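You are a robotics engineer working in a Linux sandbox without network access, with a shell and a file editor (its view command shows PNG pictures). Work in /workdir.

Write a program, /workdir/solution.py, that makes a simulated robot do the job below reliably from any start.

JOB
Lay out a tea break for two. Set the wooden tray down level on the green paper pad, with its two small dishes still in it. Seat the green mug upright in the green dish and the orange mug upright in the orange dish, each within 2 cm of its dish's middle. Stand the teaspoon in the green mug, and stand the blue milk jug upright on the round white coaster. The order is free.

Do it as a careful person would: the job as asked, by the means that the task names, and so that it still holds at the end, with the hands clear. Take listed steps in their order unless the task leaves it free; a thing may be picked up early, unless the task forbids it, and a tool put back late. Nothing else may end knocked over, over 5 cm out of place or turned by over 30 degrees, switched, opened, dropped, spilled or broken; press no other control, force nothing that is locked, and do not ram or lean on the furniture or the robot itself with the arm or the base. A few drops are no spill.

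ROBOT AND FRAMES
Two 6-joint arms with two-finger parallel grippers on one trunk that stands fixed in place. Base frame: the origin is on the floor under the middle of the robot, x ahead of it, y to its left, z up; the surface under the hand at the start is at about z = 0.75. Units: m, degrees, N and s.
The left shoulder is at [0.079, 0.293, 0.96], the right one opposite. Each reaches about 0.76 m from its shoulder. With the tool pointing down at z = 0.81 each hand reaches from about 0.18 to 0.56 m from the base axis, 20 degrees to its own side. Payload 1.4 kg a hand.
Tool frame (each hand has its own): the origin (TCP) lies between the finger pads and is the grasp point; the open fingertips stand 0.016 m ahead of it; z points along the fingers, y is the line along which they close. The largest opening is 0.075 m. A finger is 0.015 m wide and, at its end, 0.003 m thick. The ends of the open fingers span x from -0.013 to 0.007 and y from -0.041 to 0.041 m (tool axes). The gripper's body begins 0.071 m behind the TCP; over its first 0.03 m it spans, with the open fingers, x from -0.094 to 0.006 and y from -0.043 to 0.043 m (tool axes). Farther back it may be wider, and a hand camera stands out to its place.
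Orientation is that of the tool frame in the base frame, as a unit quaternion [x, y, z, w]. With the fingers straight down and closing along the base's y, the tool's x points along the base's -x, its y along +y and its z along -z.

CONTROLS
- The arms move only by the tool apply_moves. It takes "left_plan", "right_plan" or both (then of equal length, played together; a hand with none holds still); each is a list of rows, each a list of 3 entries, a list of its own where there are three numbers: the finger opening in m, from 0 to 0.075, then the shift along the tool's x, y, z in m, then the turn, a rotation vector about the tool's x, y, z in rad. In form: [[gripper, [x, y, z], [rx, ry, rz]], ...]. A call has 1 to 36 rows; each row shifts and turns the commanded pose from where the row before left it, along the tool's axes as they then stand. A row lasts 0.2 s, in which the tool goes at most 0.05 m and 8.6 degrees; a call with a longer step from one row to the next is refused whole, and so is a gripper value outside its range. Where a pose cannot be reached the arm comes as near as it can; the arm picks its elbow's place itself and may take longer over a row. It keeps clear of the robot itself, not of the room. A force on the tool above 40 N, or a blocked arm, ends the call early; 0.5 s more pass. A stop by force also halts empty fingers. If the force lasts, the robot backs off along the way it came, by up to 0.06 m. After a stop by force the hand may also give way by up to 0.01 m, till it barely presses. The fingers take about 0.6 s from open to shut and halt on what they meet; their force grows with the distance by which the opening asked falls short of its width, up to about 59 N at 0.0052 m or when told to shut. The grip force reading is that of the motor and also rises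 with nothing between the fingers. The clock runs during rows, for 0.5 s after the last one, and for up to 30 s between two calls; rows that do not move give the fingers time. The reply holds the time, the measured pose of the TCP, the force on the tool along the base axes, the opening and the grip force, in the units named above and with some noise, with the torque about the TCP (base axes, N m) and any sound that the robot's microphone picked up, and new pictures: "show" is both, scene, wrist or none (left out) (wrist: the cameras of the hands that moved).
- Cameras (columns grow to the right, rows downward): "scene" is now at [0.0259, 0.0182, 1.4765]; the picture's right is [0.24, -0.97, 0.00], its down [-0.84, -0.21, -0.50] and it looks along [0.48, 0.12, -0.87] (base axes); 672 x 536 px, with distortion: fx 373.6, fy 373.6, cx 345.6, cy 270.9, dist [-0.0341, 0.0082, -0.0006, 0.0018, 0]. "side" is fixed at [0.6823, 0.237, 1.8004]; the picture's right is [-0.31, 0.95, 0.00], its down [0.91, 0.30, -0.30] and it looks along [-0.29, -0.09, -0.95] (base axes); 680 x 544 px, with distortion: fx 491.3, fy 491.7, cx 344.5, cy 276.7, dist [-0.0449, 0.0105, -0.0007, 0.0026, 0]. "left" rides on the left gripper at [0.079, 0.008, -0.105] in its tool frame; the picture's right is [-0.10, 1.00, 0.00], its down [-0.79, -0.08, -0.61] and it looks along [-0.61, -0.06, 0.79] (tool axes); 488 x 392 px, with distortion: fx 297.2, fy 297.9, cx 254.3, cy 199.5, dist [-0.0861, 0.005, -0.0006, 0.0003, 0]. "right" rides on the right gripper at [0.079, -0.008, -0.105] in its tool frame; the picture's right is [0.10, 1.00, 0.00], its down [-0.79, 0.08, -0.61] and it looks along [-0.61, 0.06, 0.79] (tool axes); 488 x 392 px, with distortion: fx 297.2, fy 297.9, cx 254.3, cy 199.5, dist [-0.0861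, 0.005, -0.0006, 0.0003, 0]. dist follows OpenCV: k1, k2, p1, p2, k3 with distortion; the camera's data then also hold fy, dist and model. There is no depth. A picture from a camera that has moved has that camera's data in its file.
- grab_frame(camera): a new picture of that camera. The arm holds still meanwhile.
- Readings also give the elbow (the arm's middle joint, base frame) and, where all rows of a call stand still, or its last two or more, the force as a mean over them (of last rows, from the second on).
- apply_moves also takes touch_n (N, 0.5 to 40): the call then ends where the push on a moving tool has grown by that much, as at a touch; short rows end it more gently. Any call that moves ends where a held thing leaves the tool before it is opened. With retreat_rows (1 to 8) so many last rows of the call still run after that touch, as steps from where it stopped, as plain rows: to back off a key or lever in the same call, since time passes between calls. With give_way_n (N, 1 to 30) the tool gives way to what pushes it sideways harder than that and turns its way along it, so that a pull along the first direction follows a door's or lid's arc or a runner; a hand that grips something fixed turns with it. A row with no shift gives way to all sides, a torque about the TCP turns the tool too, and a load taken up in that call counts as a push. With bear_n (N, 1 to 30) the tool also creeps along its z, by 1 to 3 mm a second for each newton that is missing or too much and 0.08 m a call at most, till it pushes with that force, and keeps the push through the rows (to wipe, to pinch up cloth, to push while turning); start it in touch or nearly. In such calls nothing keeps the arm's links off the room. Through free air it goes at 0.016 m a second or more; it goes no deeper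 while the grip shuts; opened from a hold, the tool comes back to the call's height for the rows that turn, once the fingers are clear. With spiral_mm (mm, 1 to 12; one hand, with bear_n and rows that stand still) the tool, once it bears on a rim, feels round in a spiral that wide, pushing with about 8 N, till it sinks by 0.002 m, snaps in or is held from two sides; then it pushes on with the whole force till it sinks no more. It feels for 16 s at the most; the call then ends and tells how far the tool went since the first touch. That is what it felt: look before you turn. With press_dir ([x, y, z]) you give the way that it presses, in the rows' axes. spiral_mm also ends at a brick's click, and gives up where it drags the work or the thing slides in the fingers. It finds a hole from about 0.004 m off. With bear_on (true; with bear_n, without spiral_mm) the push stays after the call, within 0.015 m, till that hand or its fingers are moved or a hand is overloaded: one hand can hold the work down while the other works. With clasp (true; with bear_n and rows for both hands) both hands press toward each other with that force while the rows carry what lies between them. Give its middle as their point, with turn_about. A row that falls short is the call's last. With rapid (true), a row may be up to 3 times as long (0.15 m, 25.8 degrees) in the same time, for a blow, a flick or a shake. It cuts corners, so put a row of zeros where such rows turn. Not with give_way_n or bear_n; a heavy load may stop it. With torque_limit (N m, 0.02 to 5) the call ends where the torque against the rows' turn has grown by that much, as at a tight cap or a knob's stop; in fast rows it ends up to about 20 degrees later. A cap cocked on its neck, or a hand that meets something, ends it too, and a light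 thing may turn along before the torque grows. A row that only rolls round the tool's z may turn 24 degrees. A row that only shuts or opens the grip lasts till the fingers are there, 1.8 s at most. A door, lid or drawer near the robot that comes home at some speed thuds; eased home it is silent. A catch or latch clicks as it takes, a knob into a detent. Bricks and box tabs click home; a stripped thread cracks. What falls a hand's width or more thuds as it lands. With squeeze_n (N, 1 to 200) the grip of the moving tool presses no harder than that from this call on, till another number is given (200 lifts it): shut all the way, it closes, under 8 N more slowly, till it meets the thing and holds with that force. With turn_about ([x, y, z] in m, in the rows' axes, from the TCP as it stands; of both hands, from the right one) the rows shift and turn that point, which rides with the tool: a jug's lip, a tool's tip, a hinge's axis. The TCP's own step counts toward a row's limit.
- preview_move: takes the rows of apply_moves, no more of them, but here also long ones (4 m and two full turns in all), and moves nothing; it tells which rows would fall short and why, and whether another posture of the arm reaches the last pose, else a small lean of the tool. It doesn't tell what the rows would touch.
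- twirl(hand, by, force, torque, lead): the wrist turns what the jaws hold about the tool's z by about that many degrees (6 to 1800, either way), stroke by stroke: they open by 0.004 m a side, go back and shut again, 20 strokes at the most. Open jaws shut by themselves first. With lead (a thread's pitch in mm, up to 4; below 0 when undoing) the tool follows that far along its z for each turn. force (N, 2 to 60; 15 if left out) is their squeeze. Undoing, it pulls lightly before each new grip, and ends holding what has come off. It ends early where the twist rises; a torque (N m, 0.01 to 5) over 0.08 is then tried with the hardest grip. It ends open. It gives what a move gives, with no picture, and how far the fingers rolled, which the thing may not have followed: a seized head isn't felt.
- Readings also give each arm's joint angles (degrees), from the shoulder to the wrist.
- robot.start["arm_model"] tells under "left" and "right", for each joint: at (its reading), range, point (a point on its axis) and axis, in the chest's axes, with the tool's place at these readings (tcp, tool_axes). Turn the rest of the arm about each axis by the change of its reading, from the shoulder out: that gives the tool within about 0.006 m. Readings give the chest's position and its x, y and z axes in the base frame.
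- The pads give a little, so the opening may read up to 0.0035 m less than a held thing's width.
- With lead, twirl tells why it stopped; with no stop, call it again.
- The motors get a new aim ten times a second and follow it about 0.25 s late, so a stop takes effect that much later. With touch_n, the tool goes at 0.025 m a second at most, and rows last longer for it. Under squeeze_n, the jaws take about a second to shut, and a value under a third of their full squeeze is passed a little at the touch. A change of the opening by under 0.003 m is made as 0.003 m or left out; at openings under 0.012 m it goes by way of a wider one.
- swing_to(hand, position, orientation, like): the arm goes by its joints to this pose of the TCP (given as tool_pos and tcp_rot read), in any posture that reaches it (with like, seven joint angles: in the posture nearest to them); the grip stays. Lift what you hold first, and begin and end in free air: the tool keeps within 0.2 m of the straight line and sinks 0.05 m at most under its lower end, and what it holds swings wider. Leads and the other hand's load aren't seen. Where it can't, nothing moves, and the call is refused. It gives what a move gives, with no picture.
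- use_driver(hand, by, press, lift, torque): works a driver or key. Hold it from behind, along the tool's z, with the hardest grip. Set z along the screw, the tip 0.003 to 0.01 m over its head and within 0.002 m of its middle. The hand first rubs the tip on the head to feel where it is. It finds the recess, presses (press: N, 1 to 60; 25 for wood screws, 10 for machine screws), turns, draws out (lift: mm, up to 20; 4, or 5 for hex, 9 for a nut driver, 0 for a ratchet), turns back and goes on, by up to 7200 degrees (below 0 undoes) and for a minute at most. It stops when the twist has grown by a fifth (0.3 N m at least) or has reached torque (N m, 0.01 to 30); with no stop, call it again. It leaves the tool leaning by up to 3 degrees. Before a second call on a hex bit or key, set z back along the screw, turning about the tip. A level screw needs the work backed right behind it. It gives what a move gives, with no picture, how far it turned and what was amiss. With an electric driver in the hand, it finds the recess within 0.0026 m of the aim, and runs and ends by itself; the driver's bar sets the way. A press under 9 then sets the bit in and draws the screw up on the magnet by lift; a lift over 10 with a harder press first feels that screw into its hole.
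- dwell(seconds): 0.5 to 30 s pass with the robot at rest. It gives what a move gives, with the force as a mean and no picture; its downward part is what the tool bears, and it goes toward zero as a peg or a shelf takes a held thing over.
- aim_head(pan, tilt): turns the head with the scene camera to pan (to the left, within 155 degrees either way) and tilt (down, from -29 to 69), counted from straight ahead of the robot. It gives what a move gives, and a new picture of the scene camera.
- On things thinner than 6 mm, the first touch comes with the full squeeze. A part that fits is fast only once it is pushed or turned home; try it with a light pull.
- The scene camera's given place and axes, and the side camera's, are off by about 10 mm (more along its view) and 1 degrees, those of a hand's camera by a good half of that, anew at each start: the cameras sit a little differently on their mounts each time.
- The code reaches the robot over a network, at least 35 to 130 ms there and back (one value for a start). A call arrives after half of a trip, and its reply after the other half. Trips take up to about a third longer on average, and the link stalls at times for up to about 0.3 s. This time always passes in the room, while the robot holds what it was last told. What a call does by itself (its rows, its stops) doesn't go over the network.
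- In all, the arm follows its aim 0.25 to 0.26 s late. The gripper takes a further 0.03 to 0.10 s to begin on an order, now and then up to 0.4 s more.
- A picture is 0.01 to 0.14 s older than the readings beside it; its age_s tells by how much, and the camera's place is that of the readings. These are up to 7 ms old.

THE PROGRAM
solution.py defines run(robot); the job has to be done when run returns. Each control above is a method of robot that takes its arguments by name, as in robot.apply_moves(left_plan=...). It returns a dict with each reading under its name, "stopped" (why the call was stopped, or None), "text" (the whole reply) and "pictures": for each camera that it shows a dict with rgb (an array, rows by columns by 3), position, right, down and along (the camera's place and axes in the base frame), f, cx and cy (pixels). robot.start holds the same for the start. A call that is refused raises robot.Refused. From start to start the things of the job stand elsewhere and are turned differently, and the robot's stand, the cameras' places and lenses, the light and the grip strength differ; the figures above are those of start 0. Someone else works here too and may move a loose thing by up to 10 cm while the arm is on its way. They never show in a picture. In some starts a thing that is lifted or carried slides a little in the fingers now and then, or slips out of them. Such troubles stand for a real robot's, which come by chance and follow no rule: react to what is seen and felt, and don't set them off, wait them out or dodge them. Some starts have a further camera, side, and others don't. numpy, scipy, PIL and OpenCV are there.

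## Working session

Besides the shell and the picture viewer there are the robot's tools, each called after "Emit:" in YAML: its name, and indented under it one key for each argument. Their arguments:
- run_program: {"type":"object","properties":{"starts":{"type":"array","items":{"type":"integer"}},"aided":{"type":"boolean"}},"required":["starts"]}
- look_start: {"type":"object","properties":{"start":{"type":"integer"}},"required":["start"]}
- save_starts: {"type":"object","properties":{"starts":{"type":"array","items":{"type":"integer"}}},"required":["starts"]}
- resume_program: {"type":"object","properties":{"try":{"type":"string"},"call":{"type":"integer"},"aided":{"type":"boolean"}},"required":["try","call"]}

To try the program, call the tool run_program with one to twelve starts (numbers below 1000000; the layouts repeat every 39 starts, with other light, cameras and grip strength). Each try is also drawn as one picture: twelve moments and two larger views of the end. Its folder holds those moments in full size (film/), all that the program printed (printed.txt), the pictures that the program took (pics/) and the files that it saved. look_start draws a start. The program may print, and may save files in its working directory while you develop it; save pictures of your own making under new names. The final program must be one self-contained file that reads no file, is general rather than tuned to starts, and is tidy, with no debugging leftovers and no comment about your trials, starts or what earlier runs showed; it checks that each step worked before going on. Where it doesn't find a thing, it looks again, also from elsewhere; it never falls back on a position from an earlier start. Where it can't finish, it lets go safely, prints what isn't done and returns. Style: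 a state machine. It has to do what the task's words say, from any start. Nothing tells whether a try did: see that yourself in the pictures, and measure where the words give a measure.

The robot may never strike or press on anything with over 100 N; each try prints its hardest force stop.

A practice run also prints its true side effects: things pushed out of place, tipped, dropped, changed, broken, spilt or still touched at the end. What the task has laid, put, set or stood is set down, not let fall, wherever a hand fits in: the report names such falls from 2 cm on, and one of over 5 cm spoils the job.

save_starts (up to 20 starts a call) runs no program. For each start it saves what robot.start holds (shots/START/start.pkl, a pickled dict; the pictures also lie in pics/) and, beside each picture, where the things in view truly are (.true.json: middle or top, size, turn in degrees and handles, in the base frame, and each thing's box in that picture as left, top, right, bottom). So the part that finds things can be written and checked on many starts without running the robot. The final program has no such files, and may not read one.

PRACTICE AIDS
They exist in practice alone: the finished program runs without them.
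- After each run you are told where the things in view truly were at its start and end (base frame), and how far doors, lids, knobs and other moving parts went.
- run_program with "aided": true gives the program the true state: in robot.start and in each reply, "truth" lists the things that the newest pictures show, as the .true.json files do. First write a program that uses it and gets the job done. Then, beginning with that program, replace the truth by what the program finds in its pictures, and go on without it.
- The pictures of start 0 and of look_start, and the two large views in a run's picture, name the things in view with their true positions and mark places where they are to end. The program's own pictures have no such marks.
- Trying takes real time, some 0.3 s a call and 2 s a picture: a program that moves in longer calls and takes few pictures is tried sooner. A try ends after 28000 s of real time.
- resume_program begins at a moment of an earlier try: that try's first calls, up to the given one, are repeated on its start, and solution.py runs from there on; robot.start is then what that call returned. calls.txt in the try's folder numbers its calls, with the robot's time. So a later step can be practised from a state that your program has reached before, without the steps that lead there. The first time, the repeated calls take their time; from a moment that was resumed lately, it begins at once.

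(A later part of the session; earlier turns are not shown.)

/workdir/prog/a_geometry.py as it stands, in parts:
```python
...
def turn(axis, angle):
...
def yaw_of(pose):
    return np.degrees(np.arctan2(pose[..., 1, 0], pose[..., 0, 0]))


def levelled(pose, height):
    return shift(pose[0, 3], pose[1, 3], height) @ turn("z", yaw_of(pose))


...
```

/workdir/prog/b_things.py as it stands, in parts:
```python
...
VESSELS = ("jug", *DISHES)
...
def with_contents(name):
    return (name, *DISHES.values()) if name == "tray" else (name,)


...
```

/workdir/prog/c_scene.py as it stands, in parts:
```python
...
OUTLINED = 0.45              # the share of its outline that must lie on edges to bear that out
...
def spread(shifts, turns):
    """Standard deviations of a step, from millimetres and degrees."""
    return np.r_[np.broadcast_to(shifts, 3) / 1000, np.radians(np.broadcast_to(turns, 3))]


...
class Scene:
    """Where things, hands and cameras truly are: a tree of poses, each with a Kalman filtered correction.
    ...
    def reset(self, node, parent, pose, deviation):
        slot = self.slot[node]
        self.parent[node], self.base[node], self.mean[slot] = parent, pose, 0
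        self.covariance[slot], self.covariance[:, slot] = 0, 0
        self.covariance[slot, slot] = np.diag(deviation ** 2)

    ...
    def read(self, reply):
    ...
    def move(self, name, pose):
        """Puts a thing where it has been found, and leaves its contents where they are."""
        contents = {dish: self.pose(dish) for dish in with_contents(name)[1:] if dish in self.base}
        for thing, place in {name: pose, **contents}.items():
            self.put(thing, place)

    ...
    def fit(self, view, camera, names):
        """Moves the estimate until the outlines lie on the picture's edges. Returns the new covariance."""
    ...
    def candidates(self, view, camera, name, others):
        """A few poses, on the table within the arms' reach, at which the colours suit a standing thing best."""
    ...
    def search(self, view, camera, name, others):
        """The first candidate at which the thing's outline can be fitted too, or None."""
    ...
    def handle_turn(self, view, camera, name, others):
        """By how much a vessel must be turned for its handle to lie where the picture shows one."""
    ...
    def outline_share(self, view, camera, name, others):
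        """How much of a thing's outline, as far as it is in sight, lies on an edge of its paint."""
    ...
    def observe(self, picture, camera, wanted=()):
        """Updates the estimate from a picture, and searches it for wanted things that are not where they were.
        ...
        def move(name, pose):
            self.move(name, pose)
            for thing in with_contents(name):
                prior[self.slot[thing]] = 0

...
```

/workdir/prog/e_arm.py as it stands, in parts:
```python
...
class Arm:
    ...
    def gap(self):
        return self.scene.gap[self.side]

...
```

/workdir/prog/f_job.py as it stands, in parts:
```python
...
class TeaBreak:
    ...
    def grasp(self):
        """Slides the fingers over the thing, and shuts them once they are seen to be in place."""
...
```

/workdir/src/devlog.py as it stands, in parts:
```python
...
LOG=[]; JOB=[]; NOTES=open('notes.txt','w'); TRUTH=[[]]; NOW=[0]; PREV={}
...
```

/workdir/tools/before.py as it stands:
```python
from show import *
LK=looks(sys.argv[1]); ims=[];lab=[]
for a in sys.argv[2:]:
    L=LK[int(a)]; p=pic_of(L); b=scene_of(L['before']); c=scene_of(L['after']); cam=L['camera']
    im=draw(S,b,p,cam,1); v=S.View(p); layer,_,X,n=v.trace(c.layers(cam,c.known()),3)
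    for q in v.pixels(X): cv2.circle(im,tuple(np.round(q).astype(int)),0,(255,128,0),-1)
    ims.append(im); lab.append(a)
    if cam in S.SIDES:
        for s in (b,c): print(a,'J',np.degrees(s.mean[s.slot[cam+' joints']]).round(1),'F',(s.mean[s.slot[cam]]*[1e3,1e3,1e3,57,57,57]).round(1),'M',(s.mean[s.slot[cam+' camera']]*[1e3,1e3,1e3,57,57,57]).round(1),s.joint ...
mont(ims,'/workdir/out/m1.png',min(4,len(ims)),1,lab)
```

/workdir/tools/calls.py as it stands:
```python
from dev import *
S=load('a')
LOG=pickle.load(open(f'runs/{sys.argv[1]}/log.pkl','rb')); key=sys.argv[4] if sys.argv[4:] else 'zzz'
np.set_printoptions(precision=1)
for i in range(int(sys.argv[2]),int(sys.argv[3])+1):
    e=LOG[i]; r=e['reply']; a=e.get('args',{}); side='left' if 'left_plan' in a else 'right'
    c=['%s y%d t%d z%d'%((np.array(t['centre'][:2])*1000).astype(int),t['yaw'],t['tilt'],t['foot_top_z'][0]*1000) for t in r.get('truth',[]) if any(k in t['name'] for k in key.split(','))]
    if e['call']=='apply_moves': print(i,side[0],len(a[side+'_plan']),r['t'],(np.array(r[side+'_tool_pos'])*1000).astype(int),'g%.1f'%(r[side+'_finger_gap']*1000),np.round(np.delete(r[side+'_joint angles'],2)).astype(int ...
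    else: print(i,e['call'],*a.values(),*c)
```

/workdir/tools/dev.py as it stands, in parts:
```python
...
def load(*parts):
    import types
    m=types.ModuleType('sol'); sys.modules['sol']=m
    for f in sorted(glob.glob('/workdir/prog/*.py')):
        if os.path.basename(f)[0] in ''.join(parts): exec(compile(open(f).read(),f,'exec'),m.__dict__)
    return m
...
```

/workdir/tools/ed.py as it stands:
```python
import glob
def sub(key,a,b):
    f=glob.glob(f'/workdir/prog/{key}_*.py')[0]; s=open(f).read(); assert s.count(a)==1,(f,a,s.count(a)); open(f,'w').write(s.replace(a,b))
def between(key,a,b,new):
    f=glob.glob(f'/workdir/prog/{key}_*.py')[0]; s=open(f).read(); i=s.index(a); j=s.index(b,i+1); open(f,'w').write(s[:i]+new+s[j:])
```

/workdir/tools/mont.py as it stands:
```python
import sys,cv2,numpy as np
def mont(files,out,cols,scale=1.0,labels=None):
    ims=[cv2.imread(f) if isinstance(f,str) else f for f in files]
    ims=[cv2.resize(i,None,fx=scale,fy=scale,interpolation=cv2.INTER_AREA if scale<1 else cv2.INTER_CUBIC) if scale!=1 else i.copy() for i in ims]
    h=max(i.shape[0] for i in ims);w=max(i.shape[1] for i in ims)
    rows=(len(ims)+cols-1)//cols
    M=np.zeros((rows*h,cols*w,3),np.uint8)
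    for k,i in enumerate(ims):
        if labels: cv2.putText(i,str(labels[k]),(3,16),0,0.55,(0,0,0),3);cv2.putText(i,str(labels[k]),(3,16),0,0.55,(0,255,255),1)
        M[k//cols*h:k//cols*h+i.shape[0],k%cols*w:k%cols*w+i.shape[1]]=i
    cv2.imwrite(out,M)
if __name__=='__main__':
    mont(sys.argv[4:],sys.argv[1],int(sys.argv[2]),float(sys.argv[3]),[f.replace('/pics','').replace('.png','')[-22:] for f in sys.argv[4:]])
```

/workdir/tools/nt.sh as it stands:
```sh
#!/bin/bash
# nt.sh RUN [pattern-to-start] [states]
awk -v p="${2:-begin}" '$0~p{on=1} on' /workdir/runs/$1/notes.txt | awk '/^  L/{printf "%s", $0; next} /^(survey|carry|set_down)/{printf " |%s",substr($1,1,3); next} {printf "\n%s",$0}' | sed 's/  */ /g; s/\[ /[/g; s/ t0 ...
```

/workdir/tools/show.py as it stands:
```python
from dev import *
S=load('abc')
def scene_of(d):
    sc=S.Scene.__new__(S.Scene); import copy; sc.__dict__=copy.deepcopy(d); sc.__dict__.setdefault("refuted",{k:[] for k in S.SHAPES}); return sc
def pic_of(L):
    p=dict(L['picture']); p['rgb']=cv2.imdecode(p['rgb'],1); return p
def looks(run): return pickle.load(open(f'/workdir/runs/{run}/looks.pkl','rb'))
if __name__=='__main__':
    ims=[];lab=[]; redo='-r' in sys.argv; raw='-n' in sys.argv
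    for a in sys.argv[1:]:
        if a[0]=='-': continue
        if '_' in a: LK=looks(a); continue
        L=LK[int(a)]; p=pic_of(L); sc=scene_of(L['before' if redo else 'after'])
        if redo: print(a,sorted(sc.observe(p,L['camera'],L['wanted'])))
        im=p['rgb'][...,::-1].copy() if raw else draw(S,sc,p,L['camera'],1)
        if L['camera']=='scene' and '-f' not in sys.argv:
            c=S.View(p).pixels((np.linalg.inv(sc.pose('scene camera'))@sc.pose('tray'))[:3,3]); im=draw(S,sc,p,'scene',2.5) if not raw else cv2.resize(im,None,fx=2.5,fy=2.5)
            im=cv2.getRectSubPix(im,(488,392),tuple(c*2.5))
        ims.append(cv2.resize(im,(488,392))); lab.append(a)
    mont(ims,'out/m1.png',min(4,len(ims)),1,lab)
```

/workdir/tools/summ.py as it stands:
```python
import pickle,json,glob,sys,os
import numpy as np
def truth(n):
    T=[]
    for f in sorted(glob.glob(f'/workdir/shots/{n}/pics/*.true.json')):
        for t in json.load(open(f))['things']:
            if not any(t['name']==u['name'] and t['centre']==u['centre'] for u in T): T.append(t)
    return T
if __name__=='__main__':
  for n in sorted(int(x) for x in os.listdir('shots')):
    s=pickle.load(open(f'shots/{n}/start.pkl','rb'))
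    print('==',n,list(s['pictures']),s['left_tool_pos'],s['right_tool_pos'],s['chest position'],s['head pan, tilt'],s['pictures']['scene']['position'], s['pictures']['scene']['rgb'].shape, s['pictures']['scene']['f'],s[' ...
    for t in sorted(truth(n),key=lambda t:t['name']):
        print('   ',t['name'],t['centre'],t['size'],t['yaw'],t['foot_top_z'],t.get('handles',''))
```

View /workdir/out/m1.png

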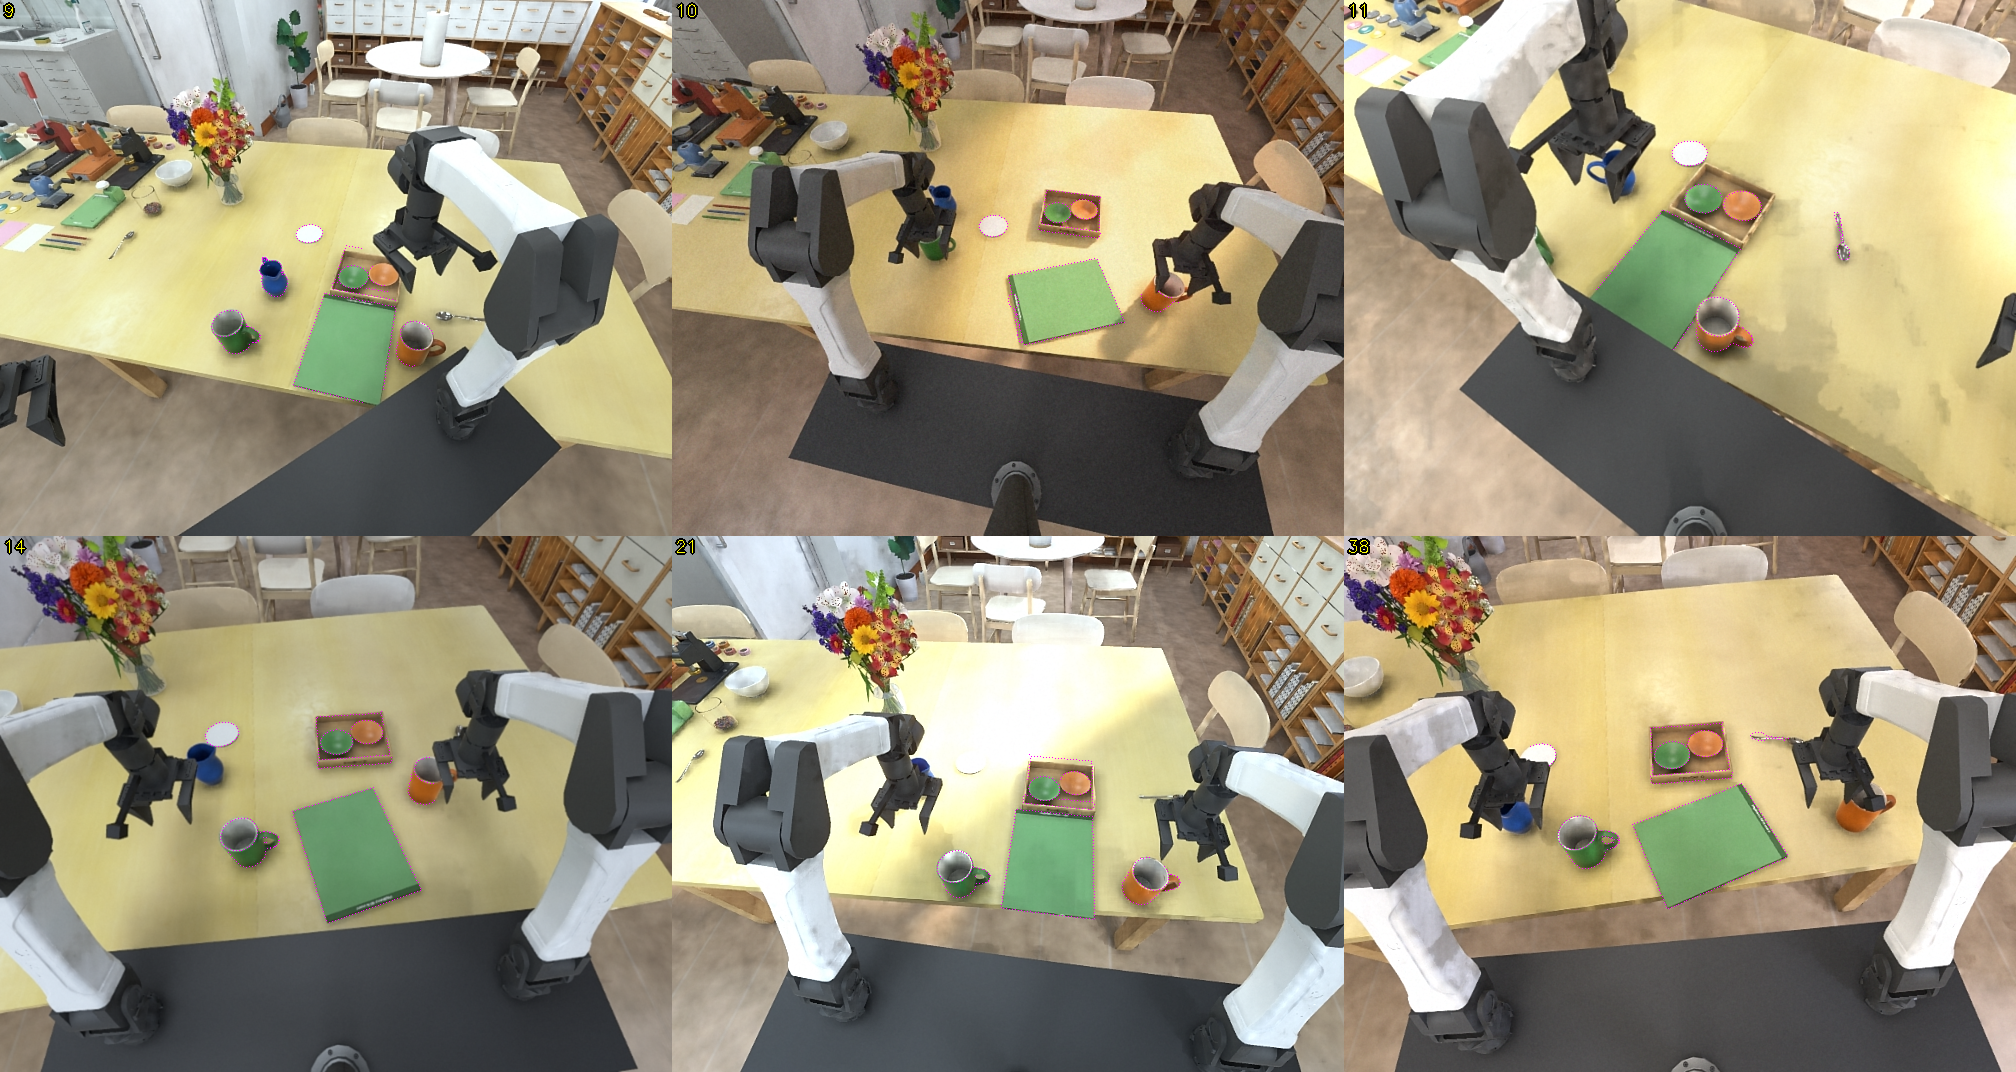

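```bash
cd /workdir && python3 - <<'P'
import sys; sys.path.insert(0,'tools')
from ed import *
between('c','    def search(self, view','    @staticmethod\n    def ranks','''    def search(self, view, camera, name, others):
        """The first candidate that is borne out by its outline, or None. Tray and dishes bear out each other."""
        for pose in self.candidates(view, camera, name, others):
            if name in with_contents("tray"):
                return pose
            trial = deepcopy(self)
            trial.move(name, pose)
            trial.fit(view, camera, [*others, name])
            if name in VESSELS:
                handle = turn("z", trial.handle_turn(view, camera, name, others))
                pose = pose @ handle
                trial.move(name, trial.pose(name) @ handle)
                trial.fit(view, camera, [*others, name])
            if trial.outline_share(view, camera, name, others) > OUTLINED - 0.05:
                return pose
        return None

''')
P
export OMP_NUM_THREADS=1; python3 tools/testfind.py scene 9 11 21 25 32 | grep -v "^[a-z]"
python3 - <<'P'
import sys; sys.path.insert(0,'/workdir/tools')
from show import *
LK=looks('013_start15')
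for i in (38,39,40):
    L=LK[i]; b=scene_of(L['before']); a=scene_of(L['after']); sl=b.slot['orange mug']
    print(i,L['camera'],[ (round(S.yaw_of(s.pose('orange mug'))),round(np.degrees(np.sqrt(s.covariance[sl,sl][5,5])),1)) for s in (b,a)])
sc=scene_of(L['before']); ht=S.Scene.handle_turn
import types
def spy(self,view,camera,name,others):
    am=np.argmax
    def f(x,*a,**k):
        if getattr(x,'shape',0)==(36,): print(np.round((x-x[0])*1e6).astype(int))
        return am(x,*a,**k)
    np.argmax=f; r=ht(self,view,camera,name,others); np.argmax=am; return r
S.Scene.handle_turn=spy; sc.observe(pic_of(L),L['camera'],L['wanted'])
P
tools/nt.sh 013_start7 "^approach.*spoon" 12 200;  python3 tools/calls.py 013_start7 133 137 teaspoon | cut -c1-150; python3 tools/calls.py 013_start8 158 162 teaspoon | cut -c1-150
```

```text
9 4.0s MISS spoon (0.73,0.53)
21 3.3s MISS coaster (0.47,1.00)
32 4.4s MISS orange mug (0.71,0.42) pad [21. -0. -0. -0.] (0.96,0.57)
38 scene [(-88, np.float64(2.7)), (-88, np.float64(1.9))]
39 right [(-88, np.float64(1.9)), (-90, np.float64(0.9))]
40 right [(-90, np.float64(0.9)), (-3, np.float64(6.6))]
[   0  -42 -131 -266 -344 -408 -465 -517 -543 -550 -542 -500 -414 -248 -104  -66  -80 -101 -196 -230 -276 -304 -289 -241 -198 -167  -81  -23  -24  -23  -23  -28  -27  -22  -37  -26]
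[   0  -48 -123 -265 -347 -431 -467 -517 -537 -559 -548 -508 -421 -263 -125  -75  -76 -104 -194 -241 -288 -297 -289 -256 -207 -167  -91  -26  -31  -30  -23  -30  -42  -31  -36  -35]
approach c101 t190 spoon* r [250 -522 1022] gap26.7 cost1.7 tilt29 L44ri sp(0 0 -1 y-1) L45ri sp(0 0 -1 y-1) 
grasp c105 t199 spoon* r [627 -235 805] gap33.7 off[-5 -1 -41 0 0 0] L46ri sp(1 0 -1 y-2) L47ri sp(1 1 -1 y-1) 
lift c111 t210 spoon* r [648 -231 766] gap5.5 off[0 0 0 0 0 0] L48ri gm?(-5 -3 2 y-4 t3/0) sp?(3 0 0 y1 t1/11) |car L49sc gm(-5 -3 2 y-4 t3/0) sp?(-4 -7 0 y1 t0/11) L50ri gm?(-5 -3 2 y-4 t3/0) sp?(-4 
let_go c120 t226 spoon* r [500 -324 767] gap5.4 off[0 -2 -1] L52ri sp(-5 -3 0 y1 t0/13) |sur L53sc sp(-5 -2 0 t0/13) 
approach c126 t238 spoon r [249 -520 1018] gap25.4 cost0.5 tilt9 L54ri sp(-5 -2 0 y1 t0/13) L55ri sp(-5 -2 -1 y1 t0/13) 
grasp c130 t246 spoon r [497 -383 807] gap34.4 off[2 -1 -40 0 0 0] L56ri sp(-5 -3 -1 y1 t0/13) 
lift c134 t254 spoon r [494 -378 766] gap7.9 off[-1 0 0 0 5 0] L57ri gm?(-5 -3 2 y-4 t3/0) sp?(-3 -4 -4 t4/15) |car
 STOPPED 137 stopped in row 31 (right hand): the held thing left the tool; the comm
recover c137 t265 spoon r [555 -73 1044] gap0.0
back_off c137 t265 spoon r [555 -73 1044] gap0.0 off[116 -11 -253 -29 -58 -29] |sur L58sc sp(0 2 0 t0/13) 
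approach c142 t276 spoon* r [248 -519 1019] gap34.0 cost2.5 tilt39 L59ri sp(1 1 0 y-2 t0/13) L60ri sp(1 0 0 y-3 t0/13) 
grasp c146 t286 spoon* r [633 -104 801] gap34.0 off[-7 -1 -39 0 0 -1] L61ri sp(1 0 0 y-3 t0/13) 

133 r 8 251.2 [ 498 -372  768] g34.4 [-19  56  74  53  79  71] F [-3  1  5] [ 500 -317] y88 t13 z747
134 r 8 254.9 [ 495 -371  768] g7.9 [-19  56  74  53  78  71] F [-1  0  6] [ 494 -317] y89 t15 z746
135 r 11 257.7 [ 492 -371  805] g7.9 [-19  52  73  59  78  71] F [ 2  0 -2] [ 492 -316] y89 t15 z782
136 grab_frame right [ 492 -316] y89 t15 z782
137 r 36 265.2 [ 551  -66 1043] g0.0 [ 29  22  80  23 110  32] F [ 1  0 -1] [637 -85] y-162 t13 z747
158 r 8 290.5 [ 508 -177  768] g33.8 [ 24  61  64  58 100 -71] F [-3  0  6] [ 505 -234] y-90 t13 z747
159 r 8 294.1 [ 509 -178  768] g7.8 [ 24  61  64  58 100 -71] F [1 2 6] [ 509 -234] y-89 t14 z746
160 r 11 296.9 [ 508 -179  804] g7.8 [ 24  58  61  65 100 -71] F [ 0  0 -3] [ 508 -234] y-89 t14 z782
161 grab_frame right [ 508 -234] y-89 t14 z782
162 r 35 303.6 [ 435   85 1029] g0.3 [ 51  17  96   4 102 -16] F [ 1  1 -1] [496 167] y-96 t3 z749
```

```bash
cd /workdir && cat > tools/spooncarry.py <<'P'
from dev import *
import re
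for d in sorted(glob.glob('/workdir/runs/*')):
    if d.split('/')[-1]<(sys.argv[1] if sys.argv[1:] else '0'): continue
    try: LOG=pickle.load(open(d+'/log.pkl','rb')); N=open(d+'/notes.txt').read()
    except Exception: continue
    out=[]
    for m in re.finditer(r'lift c(\d+) t(\d+) (spoon\*?) ([lr]).*',N):
        c=int(m.group(1)); s='left' if m.group(4)=='l' else 'right'; nx=re.search(r'(let_go|recover) c(\d+) t(\d+) (spoon\*?).*gap([\d.]+)',N[m.end():])
        if not nx: continue
        tl=lambda k:([t['tilt'] for t in LOG[k]['reply'].get('truth',[]) if 'teaspoon' in t['name']] or [-1])[0]
        r=LOG[c]['reply']
        out.append('%s t%d>%d F%d g%.1f>%s %s'%(m.group(3)[5:] or 'M',tl(c-3),tl(c+1),r[s+'_gripper_force'],r[s+'_finger_gap']*1e3,nx.group(5),'LOST@%ds'%(int(nx.group(3))-int(m.group(2))) if nx.group(1)=='recover' else ''))
    print(d.split('/')[-1],' | '.join(out))
P
python3 tools/spooncarry.py 009; python3 tools/before.py 013_start15 39 40 >/dev/null
```

```text
009_start1 M t0>1 F34 g8.2>8.2 
009_start10 M t0>2 F33 g7.8>7.8 
009_start2 * t0>5 F36 g7.8>0.0 LOST@2s | M t5>87 F54 g1.4>1.4  | M t101>101 F53 g15.7>11.9 
009_start21 
010_start12 * t0>13 F49 g6.0>6.0  | M t18>18 F58 g7.4>0.0 LOST@23s
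010_start15 M t0>8 F15 g8.5>7.7 
010_start16 * t0>87 F34 g1.8>1.8  | * t13>87 F56 g1.9>1.9  | M t13>14 F16 g8.3>0.0 LOST@4s
010_start21 * t0>74 F56 g1.9>1.9 
010_start38 * t18>16 F17 g6.5>6.5  | M t18>18 F33 g8.0>1.8 
011_start15 M t0>1 F39 g8.0>8.0 
011_start21 * t0>74 F57 g1.9>1.9  | M t18>90 F57 g1.5>1.5  | M t18>16 F38 g7.8>0.0 LOST@24s
011_start3 M t0>3 F33 g8.0>8.0 
011_start4 M t0>4 F40 g8.0>8.0 
011_start5 * t0>4 F54 g5.6>5.3  | M t0>3 F41 g7.7>7.7 
011_start6 * t0>6 F45 g6.3>6.3  | M t13>13 F35 g7.3>7.1 
013_start11 * t0>6 F25 g5.9>5.7  | M t0>1 F31 g7.4>7.4 
013_start15 M t0>3 F32 g8.0>8.0 
013_start17 * t0>2 F43 g6.3>6.0  | M t3>5 F34 g8.3>8.3 
013_start7 * t0>11 F28 g5.5>5.4  | M t13>15 F32 g7.9>0.0 LOST@11s | * t13>88 F27 g2.1>2.1  | M t18>18 F39 g7.2>7.2 
013_start8 * t0>20 F29 g6.1>6.0  | M t13>14 F39 g7.8>0.3 LOST@9s | M t3>4 F32 g8.0>8.0 
013_start9 M t0>1 F21 g8.3>8.3 
```

View /workdir/out/m1.png

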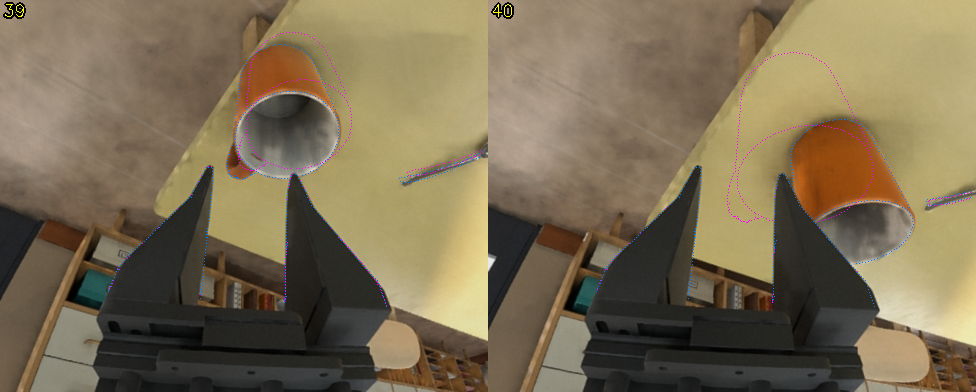

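```bash
cd /workdir && cat > tools/roll.py <<'P'
from show import *
import re,multiprocessing as mp
def one(run):
    LK=looks(run); LOG=pickle.load(open(f'/workdir/runs/{run}/log.pkl','rb')); N=open(f'/workdir/runs/{run}/notes.txt').read(); out=[]
    for m in re.finditer(r'approach c(\d+) t\d+ (spoon\*?).*\n((?:  L.*\n|grasp.*\n)+)',N):
        ids=[int(x) for x in re.findall(r'  L(\d+)',m.group(3))]; sc=scene_of(LK[ids[0]]['before']); c=LK[ids[0]]['call']
        sc.reset('spoon',None,S.levelled(sc.pose('spoon'),.75),S.spread((6,6,1),(float(sys.argv[1]),.5,5))); res=[]
        for i in ids:
            L=LK[i]
            for k in range(c,L['call']):
                if 'right_tool_pos' in LOG[k]['reply']: sc.read(LOG[k]['reply'])
            c=L['call']; sh=sc.observe(pic_of(L),L['camera'],L['wanted']); T=sc.pose('spoon'); sl=sc.slot['spoon']
            res.append('%d±%d%s'%(np.degrees(np.arcsin(T[2,1])),np.degrees(np.sqrt(sc.covariance[sl,sl][3,3])),'' if 'spoon' in sh else '?'))
        t=[t['tilt'] for t in LK[ids[0]]['truth'] if 'teaspoon' in t['name']]
        out.append('%s L%d %s true%s '%(run,ids[0],m.group(2)[5:],t)+' '.join(res))
    return out
if __name__=='__main__':
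    for o in mp.Pool(2).map(one,sys.argv[2:],1): print('\n'.join(o))
P
OMP_NUM_THREADS=1 python3 tools/roll.py 12 013_start{7,8,9,15,17} 011_start{21,6,3,4,5} 010_start{12,16,38}
```

```text
013_start7 L44 * true[0] -2±5 -1±2 -1±1 -1±1
013_start7 L54  true[13] 2±6 -1±4 -2±3
013_start7 L59 * true[13] -5±3 -5±1 -5±1
013_start7 L68  true[18] -3±6 0±4 -1±3
013_start8 L56 * true[0] -1±4 -1±2 -1±1 -2±1 -2±1
013_start8 L69  true[13] 1±5 -2±4 -5±3
013_start8 L74  true[3] -1±4 -2±2 -2±2 -2±1
013_start9 L47  true[0] 0±7 0±5 -1±4 -1±3 0±3
013_start15 L64  true[0] -4±7 -8±5 -6±3 -5±3 -4±2
013_start17 L50 * true[0] -1±3 -1±1 -2±1
013_start17 L59  true[3] 4±6 0±5 -2±4
011_start21 L54 * true[0] -6±4 -5±3 -5±2 -4±2 -5±2
011_start21 L66  true[18] 18±7
011_start21 L68  true[18] 8±8 10±7
011_start21 L71  true[18] 17±5 0±0
011_start21 L74  true[18] -5±7 -6±5 -6±4 -6±4 -6±3
011_start21 L85  true[18] 1±8 -2±6 0±4 -1±4
011_start6 L44 * true[0] 8±5 4±3 5±2 4±2 4±1 3±1 3±1
011_start6 L57  true[0] 7±8 7±8? 7±8?
011_start6 L61  true[13] 2±6 3±5 2±3
011_start3 L44  true[0] 0±4 0±3 -1±2
011_start4 L46  true[0] 0±4 0±3 -1±2 0±2 0±2
011_start5 L55 * true[0] -2±4 0±2 0±1 -1±1
011_start5 L66  true[0] 2±7
011_start5 L68  true[0] 3±6 0±5 -1±5
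010_start12 L2 * true[0] 0±5 0±3 0±3 0±2 0±2 0±2
010_start12 L15  true[18] 1±6 0±4 -1±4
010_start16 L3 * true[0] 2±4 2±3 2±2
010_start16 L14 * true[13] -8±5 -9±4 -9±3
010_start16 L25  true[13] -2±5 -1±3 -3±3 -4±2 -4±2 -5±2
010_start38 L2 * true[0] -11±4 0±0?
010_start38 L5 * true[0] -5±2 -5±1 -5±1?
010_start38 L9 * true[0] -4±2 -5±1 -4±1 -4±1 0±0
010_start38 L21  true[18] 1±9 0±8 0±7 -1±6 -3±4
```

```bash
cd /workdir && ls && wc -l prog/* && cat tools/build.sh && cat prog/f_job.py
```

```text
out
pics
prog
runs
shots
solution.py
src
start0
tools
  177 prog/a_geometry.py
  164 prog/b_things.py
  527 prog/c_scene.py
  316 prog/d_planner.py
   92 prog/e_arm.py
  283 prog/f_job.py
 1559 total
#!/bin/bash
cd /workdir; python3 - "$@" <<'P'
import sys,glob
s='\n\n'.join(open(f).read().strip('\n')+'\n' for f in sorted(glob.glob('prog/*.py')))
if sys.argv[1:2]==['dev']: s+=open('src/devlog.py').read()
for x in sys.argv[2:]: s+='\n'+open(f'src/{x}.py').read()
open('solution.py','w').write(s); compile(s,'s','exec'); print(len(s.splitlines()),'lines')
P
# ---------------------------------------------------------------- the job

TRIES_PER_THING, MOST_SEARCHES, MOST_DETOURS, MOST_STOPS = 14, 2, 3, 20
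HEAD_TILT = 55


class TeaBreak:
    """The state machine. Each state is a method that returns the next one, or None at the end.

    begin -> survey -> choose -> approach -> grasp -> lift -> carry -> set_down -> let_go -> survey ... -> finish
    A thing that is not seen leads to search, a failed check to back_off, and a stopped move to recover.
    """

    def __init__(self, robot):
        self.robot = robot
        self.scene = Scene(robot.start)
        self.planner = Planner(self.scene)
        self.arms = {side: Arm(robot, self.scene, side) for side in SIDES}
        self.pan = robot.start["head pan, tilt"][0]
        self.plan, self.seen_from_hand = None, False
        self.tries, self.vain_searches, self.stops = Counter(), Counter(), 0
        self.given_up = {}   # thing: why

    # ---- helpers

    @property
    def arm(self):
        return self.arms[self.plan.side]

    @property
    def into_mug(self):
        return self.plan.name == "spoon" and self.plan.final

    def look(self, camera, wanted=()):
        return self.scene.observe(self.robot.grab_frame(camera=camera)["pictures"][camera], camera, wanted)

    def look_ahead(self, pan):
        reply = self.robot.aim_head(pan=pan, tilt=HEAD_TILT)
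        self.scene.read(reply)
        return self.scene.observe(reply["pictures"]["scene"], "scene", SHAPES)

    def travel(self, arm, target, pace=FAST, carried=None):
        arm.trim = np.zeros(6)
        arm.follow(self.planner.route(arm.side, arm.pose, target, arm.gap if carried else arm.opening, carried), pace)

    def park(self):
        for arm in self.arms.values():
            parked = tool_pose(arm.side, PARKED[arm.side])
            if distance(arm.pose, parked) > 0.04:
                self.travel(arm, parked)

    def in_place(self, name):
        if {name, SUPPORTS[name]} & self.scene.missing:
            return False
        if name == "spoon":
            return self.scene.spoon_in_mug()
        pose = self.scene.pose(name)
        x, y = (np.linalg.inv(self.scene.pose(SUPPORTS[name])) @ pose)[:2, 3]
        if name == "tray":
            return abs(x) < 0.025 and abs(y) < 0.045 and tilt_of(pose) < 4
        return np.hypot(x, y) < (0.013 if name in DISHES else 0.024) and tilt_of(pose) < 7

    def is_held(self):
        least, most = GRIPS[self.plan.name].holding
        return least < self.arm.gap < most

    def has_rolled(self):
        return self.plan.name == "spoon" and self.arm.gap < SPOON_EDGEWISE

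    def has_slid(self):
        return distance(np.linalg.inv(self.scene.in_hand(self.plan.name)), self.plan.hold) > 0.011

    def grasp_pose(self):
        return self.scene.pose(self.plan.name) @ self.plan.grasp

    def still_fits(self, planned):
        """Looks from the hand, and tells whether the thing stands as the plan assumed."""
        name, side = self.plan.name, self.plan.side
        self.seen_from_hand |= name in self.look(side, [name])
        step = step_between(planned, self.scene.pose(name))
        return (name not in self.scene.missing and np.linalg.norm(step[:3]) < 0.04 and np.degrees(abs(step[3:])).max() < 15
                and joint_room(joints_for(side, self.grasp_pose())) > -3)

    def follow_support(self, camera):
        """Looks, and keeps the goal with what the thing is to stand on. Tells whether that was still in its place."""
        support = SUPPORTS[self.plan.name]
        before = self.scene.pose(support)
        self.look(camera, [support] if self.plan.final else [])
        moved = (self.scene.pose(support) - before)[:2, 3] * self.plan.final
        self.plan.goal = shift(*moved) @ self.plan.goal
        return np.hypot(*moved) < 0.03

    def release_pose(self, height=0.0):
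        return shift(z=height) @ self.plan.goal @ np.linalg.inv(self.scene.in_hand(self.plan.name))

    def line_up(self, height, tolerance):
        """Brings the held thing to a height above its goal. Tells whether the goal stayed in its place meanwhile."""
        for _ in range(3):
            target = self.release_pose(height)
            self.arm.go(target)
            if not self.follow_support(self.plan.side):
                return False
            self.arm.make_up_for(target)
            if distance(self.arm.pose, self.release_pose(height)) < tolerance:
                break
        return True

    # ---- states

    def begin(self):
        """A first look, past the arms. It only serves to move them aside; all things are then sought anew."""
        self.look("scene", SHAPES)
        self.scene.missing = set(SHAPES)
        return self.survey

    def survey(self):
        """Looks the table over with the arms out of the way."""
        self.park()
        self.look_ahead(self.pan)
        return self.choose

    def choose(self):
        """Plans the move of the first thing that is not in its place."""
        for name in SUPPORTS:
            if name in self.given_up or self.in_place(name):
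                continue
            self.tries[name] += 1
            lost = self.scene.missing & {name, SUPPORTS[name]}
            if self.tries[name] > TRIES_PER_THING:
                self.given_up[name] = "it did not come to rest there"
            elif any(self.vain_searches[thing] >= MOST_SEARCHES for thing in lost):
                self.given_up[name] = "not found: " + ", ".join(sorted(lost))
            elif lost or self.scene.missing - set(self.vain_searches):
                return self.search
            else:
                self.plan = self.planner.plan(name)
                if self.plan:
                    return self.approach
                self.given_up[name] = "no hand can take it there"
        return self.finish

    def search(self):
        """Looks for missing things with the other cameras and from other places."""
        if "side" in self.robot.start["pictures"]:
            self.look("side", self.scene.missing)
        for side, lookout in LOOKOUTS:
            if self.scene.missing:
                self.travel(self.arms[side], lookout)
                self.look(side, self.scene.missing)
            if self.scene.missing:
                self.look_ahead(self.pan + (25 if side == "left" else -25))
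        self.vain_searches.update(self.scene.missing)
        self.park()
        return self.choose

    def approach(self):
        """Brings the hand near in two stages and looks after each, since the thing may have been moved."""
        arm, planned = self.arm, self.scene.pose(self.plan.name)
        arm.opening, self.seen_from_hand = GRIPS[self.plan.name].opening, False
        self.travel(arm, standoff(arm.side, self.grasp_pose()))
        if not self.still_fits(planned):
            return self.back_off
        for _ in range(3):
            near = standoff(arm.side, self.grasp_pose(), 0.035, 0.005)
            arm.go(near)
            arm.make_up_for(near)
            if not self.still_fits(planned):
                return self.back_off
            if distance(arm.pose, standoff(arm.side, self.grasp_pose(), 0.035, 0.005)) < 0.004:
                break
        return self.grasp if self.seen_from_hand else self.back_off

    def grasp(self):
        """Slides the fingers over the thing, and shuts them once they are seen to be in place."""
        plan, arm, planned = self.plan, self.arm, self.scene.pose(self.plan.name)
        for _ in range(3):
            target = self.grasp_pose()
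            arm.go(target)
            if not self.still_fits(planned) or distance(arm.pose, target) > 0.015:
                return self.back_off
            if distance(arm.pose, self.grasp_pose()) < 0.003:
                break
            arm.make_up_for(target)
        if plan.name == "spoon":
            arm.go(shift(z=-0.012) @ arm.pose, GENTLE)
        arm.set_fingers(0, GRIPS[plan.name].squeeze, rows=8)
        if not self.is_held():
            return self.back_off
        plan.origin = self.scene.pose(plan.name)
        self.scene.attach(plan.name, arm.side, np.linalg.inv(plan.hold))
        return self.lift

    def lift(self):
        """Raises the thing a little, and puts it back if it does not stay fast between the fingers."""
        plan, arm = self.plan, self.arm
        arm.load, arm.trim = (SHAPES[plan.name].weight, self.scene.centre_in_hand(plan.name)), np.zeros(6)
        raised = shift(z=GRIPS[plan.name].lift) @ arm.pose
        arm.go(raised)
        arm.settle(raised, 0.006)
        self.look(arm.side)
        if not self.is_held():
            return self.recover
        if self.has_slid():
            self.plan = replace(plan, goal=plan.origin, final=False)
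            return self.set_down
        return self.carry

    def carry(self):
        """Takes the thing to above its goal, and checks the grip and the goal there."""
        plan, arm = self.plan, self.arm
        if plan.final and self.has_rolled():
            plan = self.plan = self.planner.new_goal(plan, False)
        height = MUG_HEIGHT + 0.015 if self.into_mug else GRIPS[plan.name].lift
        self.travel(arm, self.release_pose(height), SLOW if plan.name == "tray" else STEADY, plan.name)
        arm.make_up_for(self.release_pose(height))
        unmoved = all([self.follow_support(camera) for camera in ("scene", arm.side)])
        if not self.is_held():
            return self.recover
        in_reach = joint_room(joints_for(arm.side, self.release_pose())) > -4
        if not plan.final or unmoved and in_reach and not self.has_rolled() and self.line_up(height, 0.008):
            return self.set_down
        self.plan = self.planner.new_goal(plan, plan.detours < MOST_DETOURS)
        return self.carry

    def set_down(self):
        """Lines the thing up just above its goal, then lowers it until it stands."""
        arm = self.arm
        if not self.line_up(0.012, 0.003):
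            self.plan = self.planner.new_goal(self.plan, self.plan.detours < MOST_DETOURS)
            return self.carry
        for depth in (0.0,) if self.into_mug else (0.004, 0.011):
            arm.go(self.release_pose(-depth), GENTLE)
            if (arm.pose - self.release_pose())[2, 3] < 0.002:
                break
        return self.let_go

    def let_go(self):
        plan, arm, scene = self.plan, self.arm, self.scene
        arm.relax()
        if self.into_mug:
            scene.lose("spoon")
        else:
            scene.put(plan.name, levelled(scene.pose(plan.name), plan.goal[2, 3]), SET_DOWN)
        arm.set_fingers(min(arm.gap + 0.02, OPEN))
        arm.go(standoff(arm.side, arm.pose, 0.07, 0.02))
        self.look(arm.side)
        return self.survey

    def back_off(self):
        """Draws the empty hand clear, to start again from a new look."""
        arm = self.arm
        self.planner.note_failure(self.plan)
        arm.relax()
        arm.set_fingers(GRIPS[self.plan.name].opening)
        arm.go(standoff(arm.side, arm.pose, 0.04, 0.04))
        return self.survey

    def recover(self):
        """After a stop: carries on with what is still held, or looks for what has slipped out."""
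        self.stops += 1
        if self.plan is None or self.stops > MOST_STOPS + 2:
            return self.survey if self.stops <= MOST_STOPS else self.finish
        if self.scene.held(self.plan.name):
            if self.is_held():
                return self.carry if self.stops <= MOST_STOPS else self.let_go
            self.scene.lose(self.plan.name)
        return self.back_off

    def finish(self):
        for name, support in SUPPORTS.items():
            if not self.in_place(name):
                why = self.given_up.get(name, "the arms were stopped too often")
                print(f"Not done: the {name} is not in its place at the {support} ({why}).")


def run(robot):
    job = TeaBreak(robot)
    state = job.begin
    while state:
        try:
            state = state()
        except (Stopped, robot.Refused):
            state = job.recover
```

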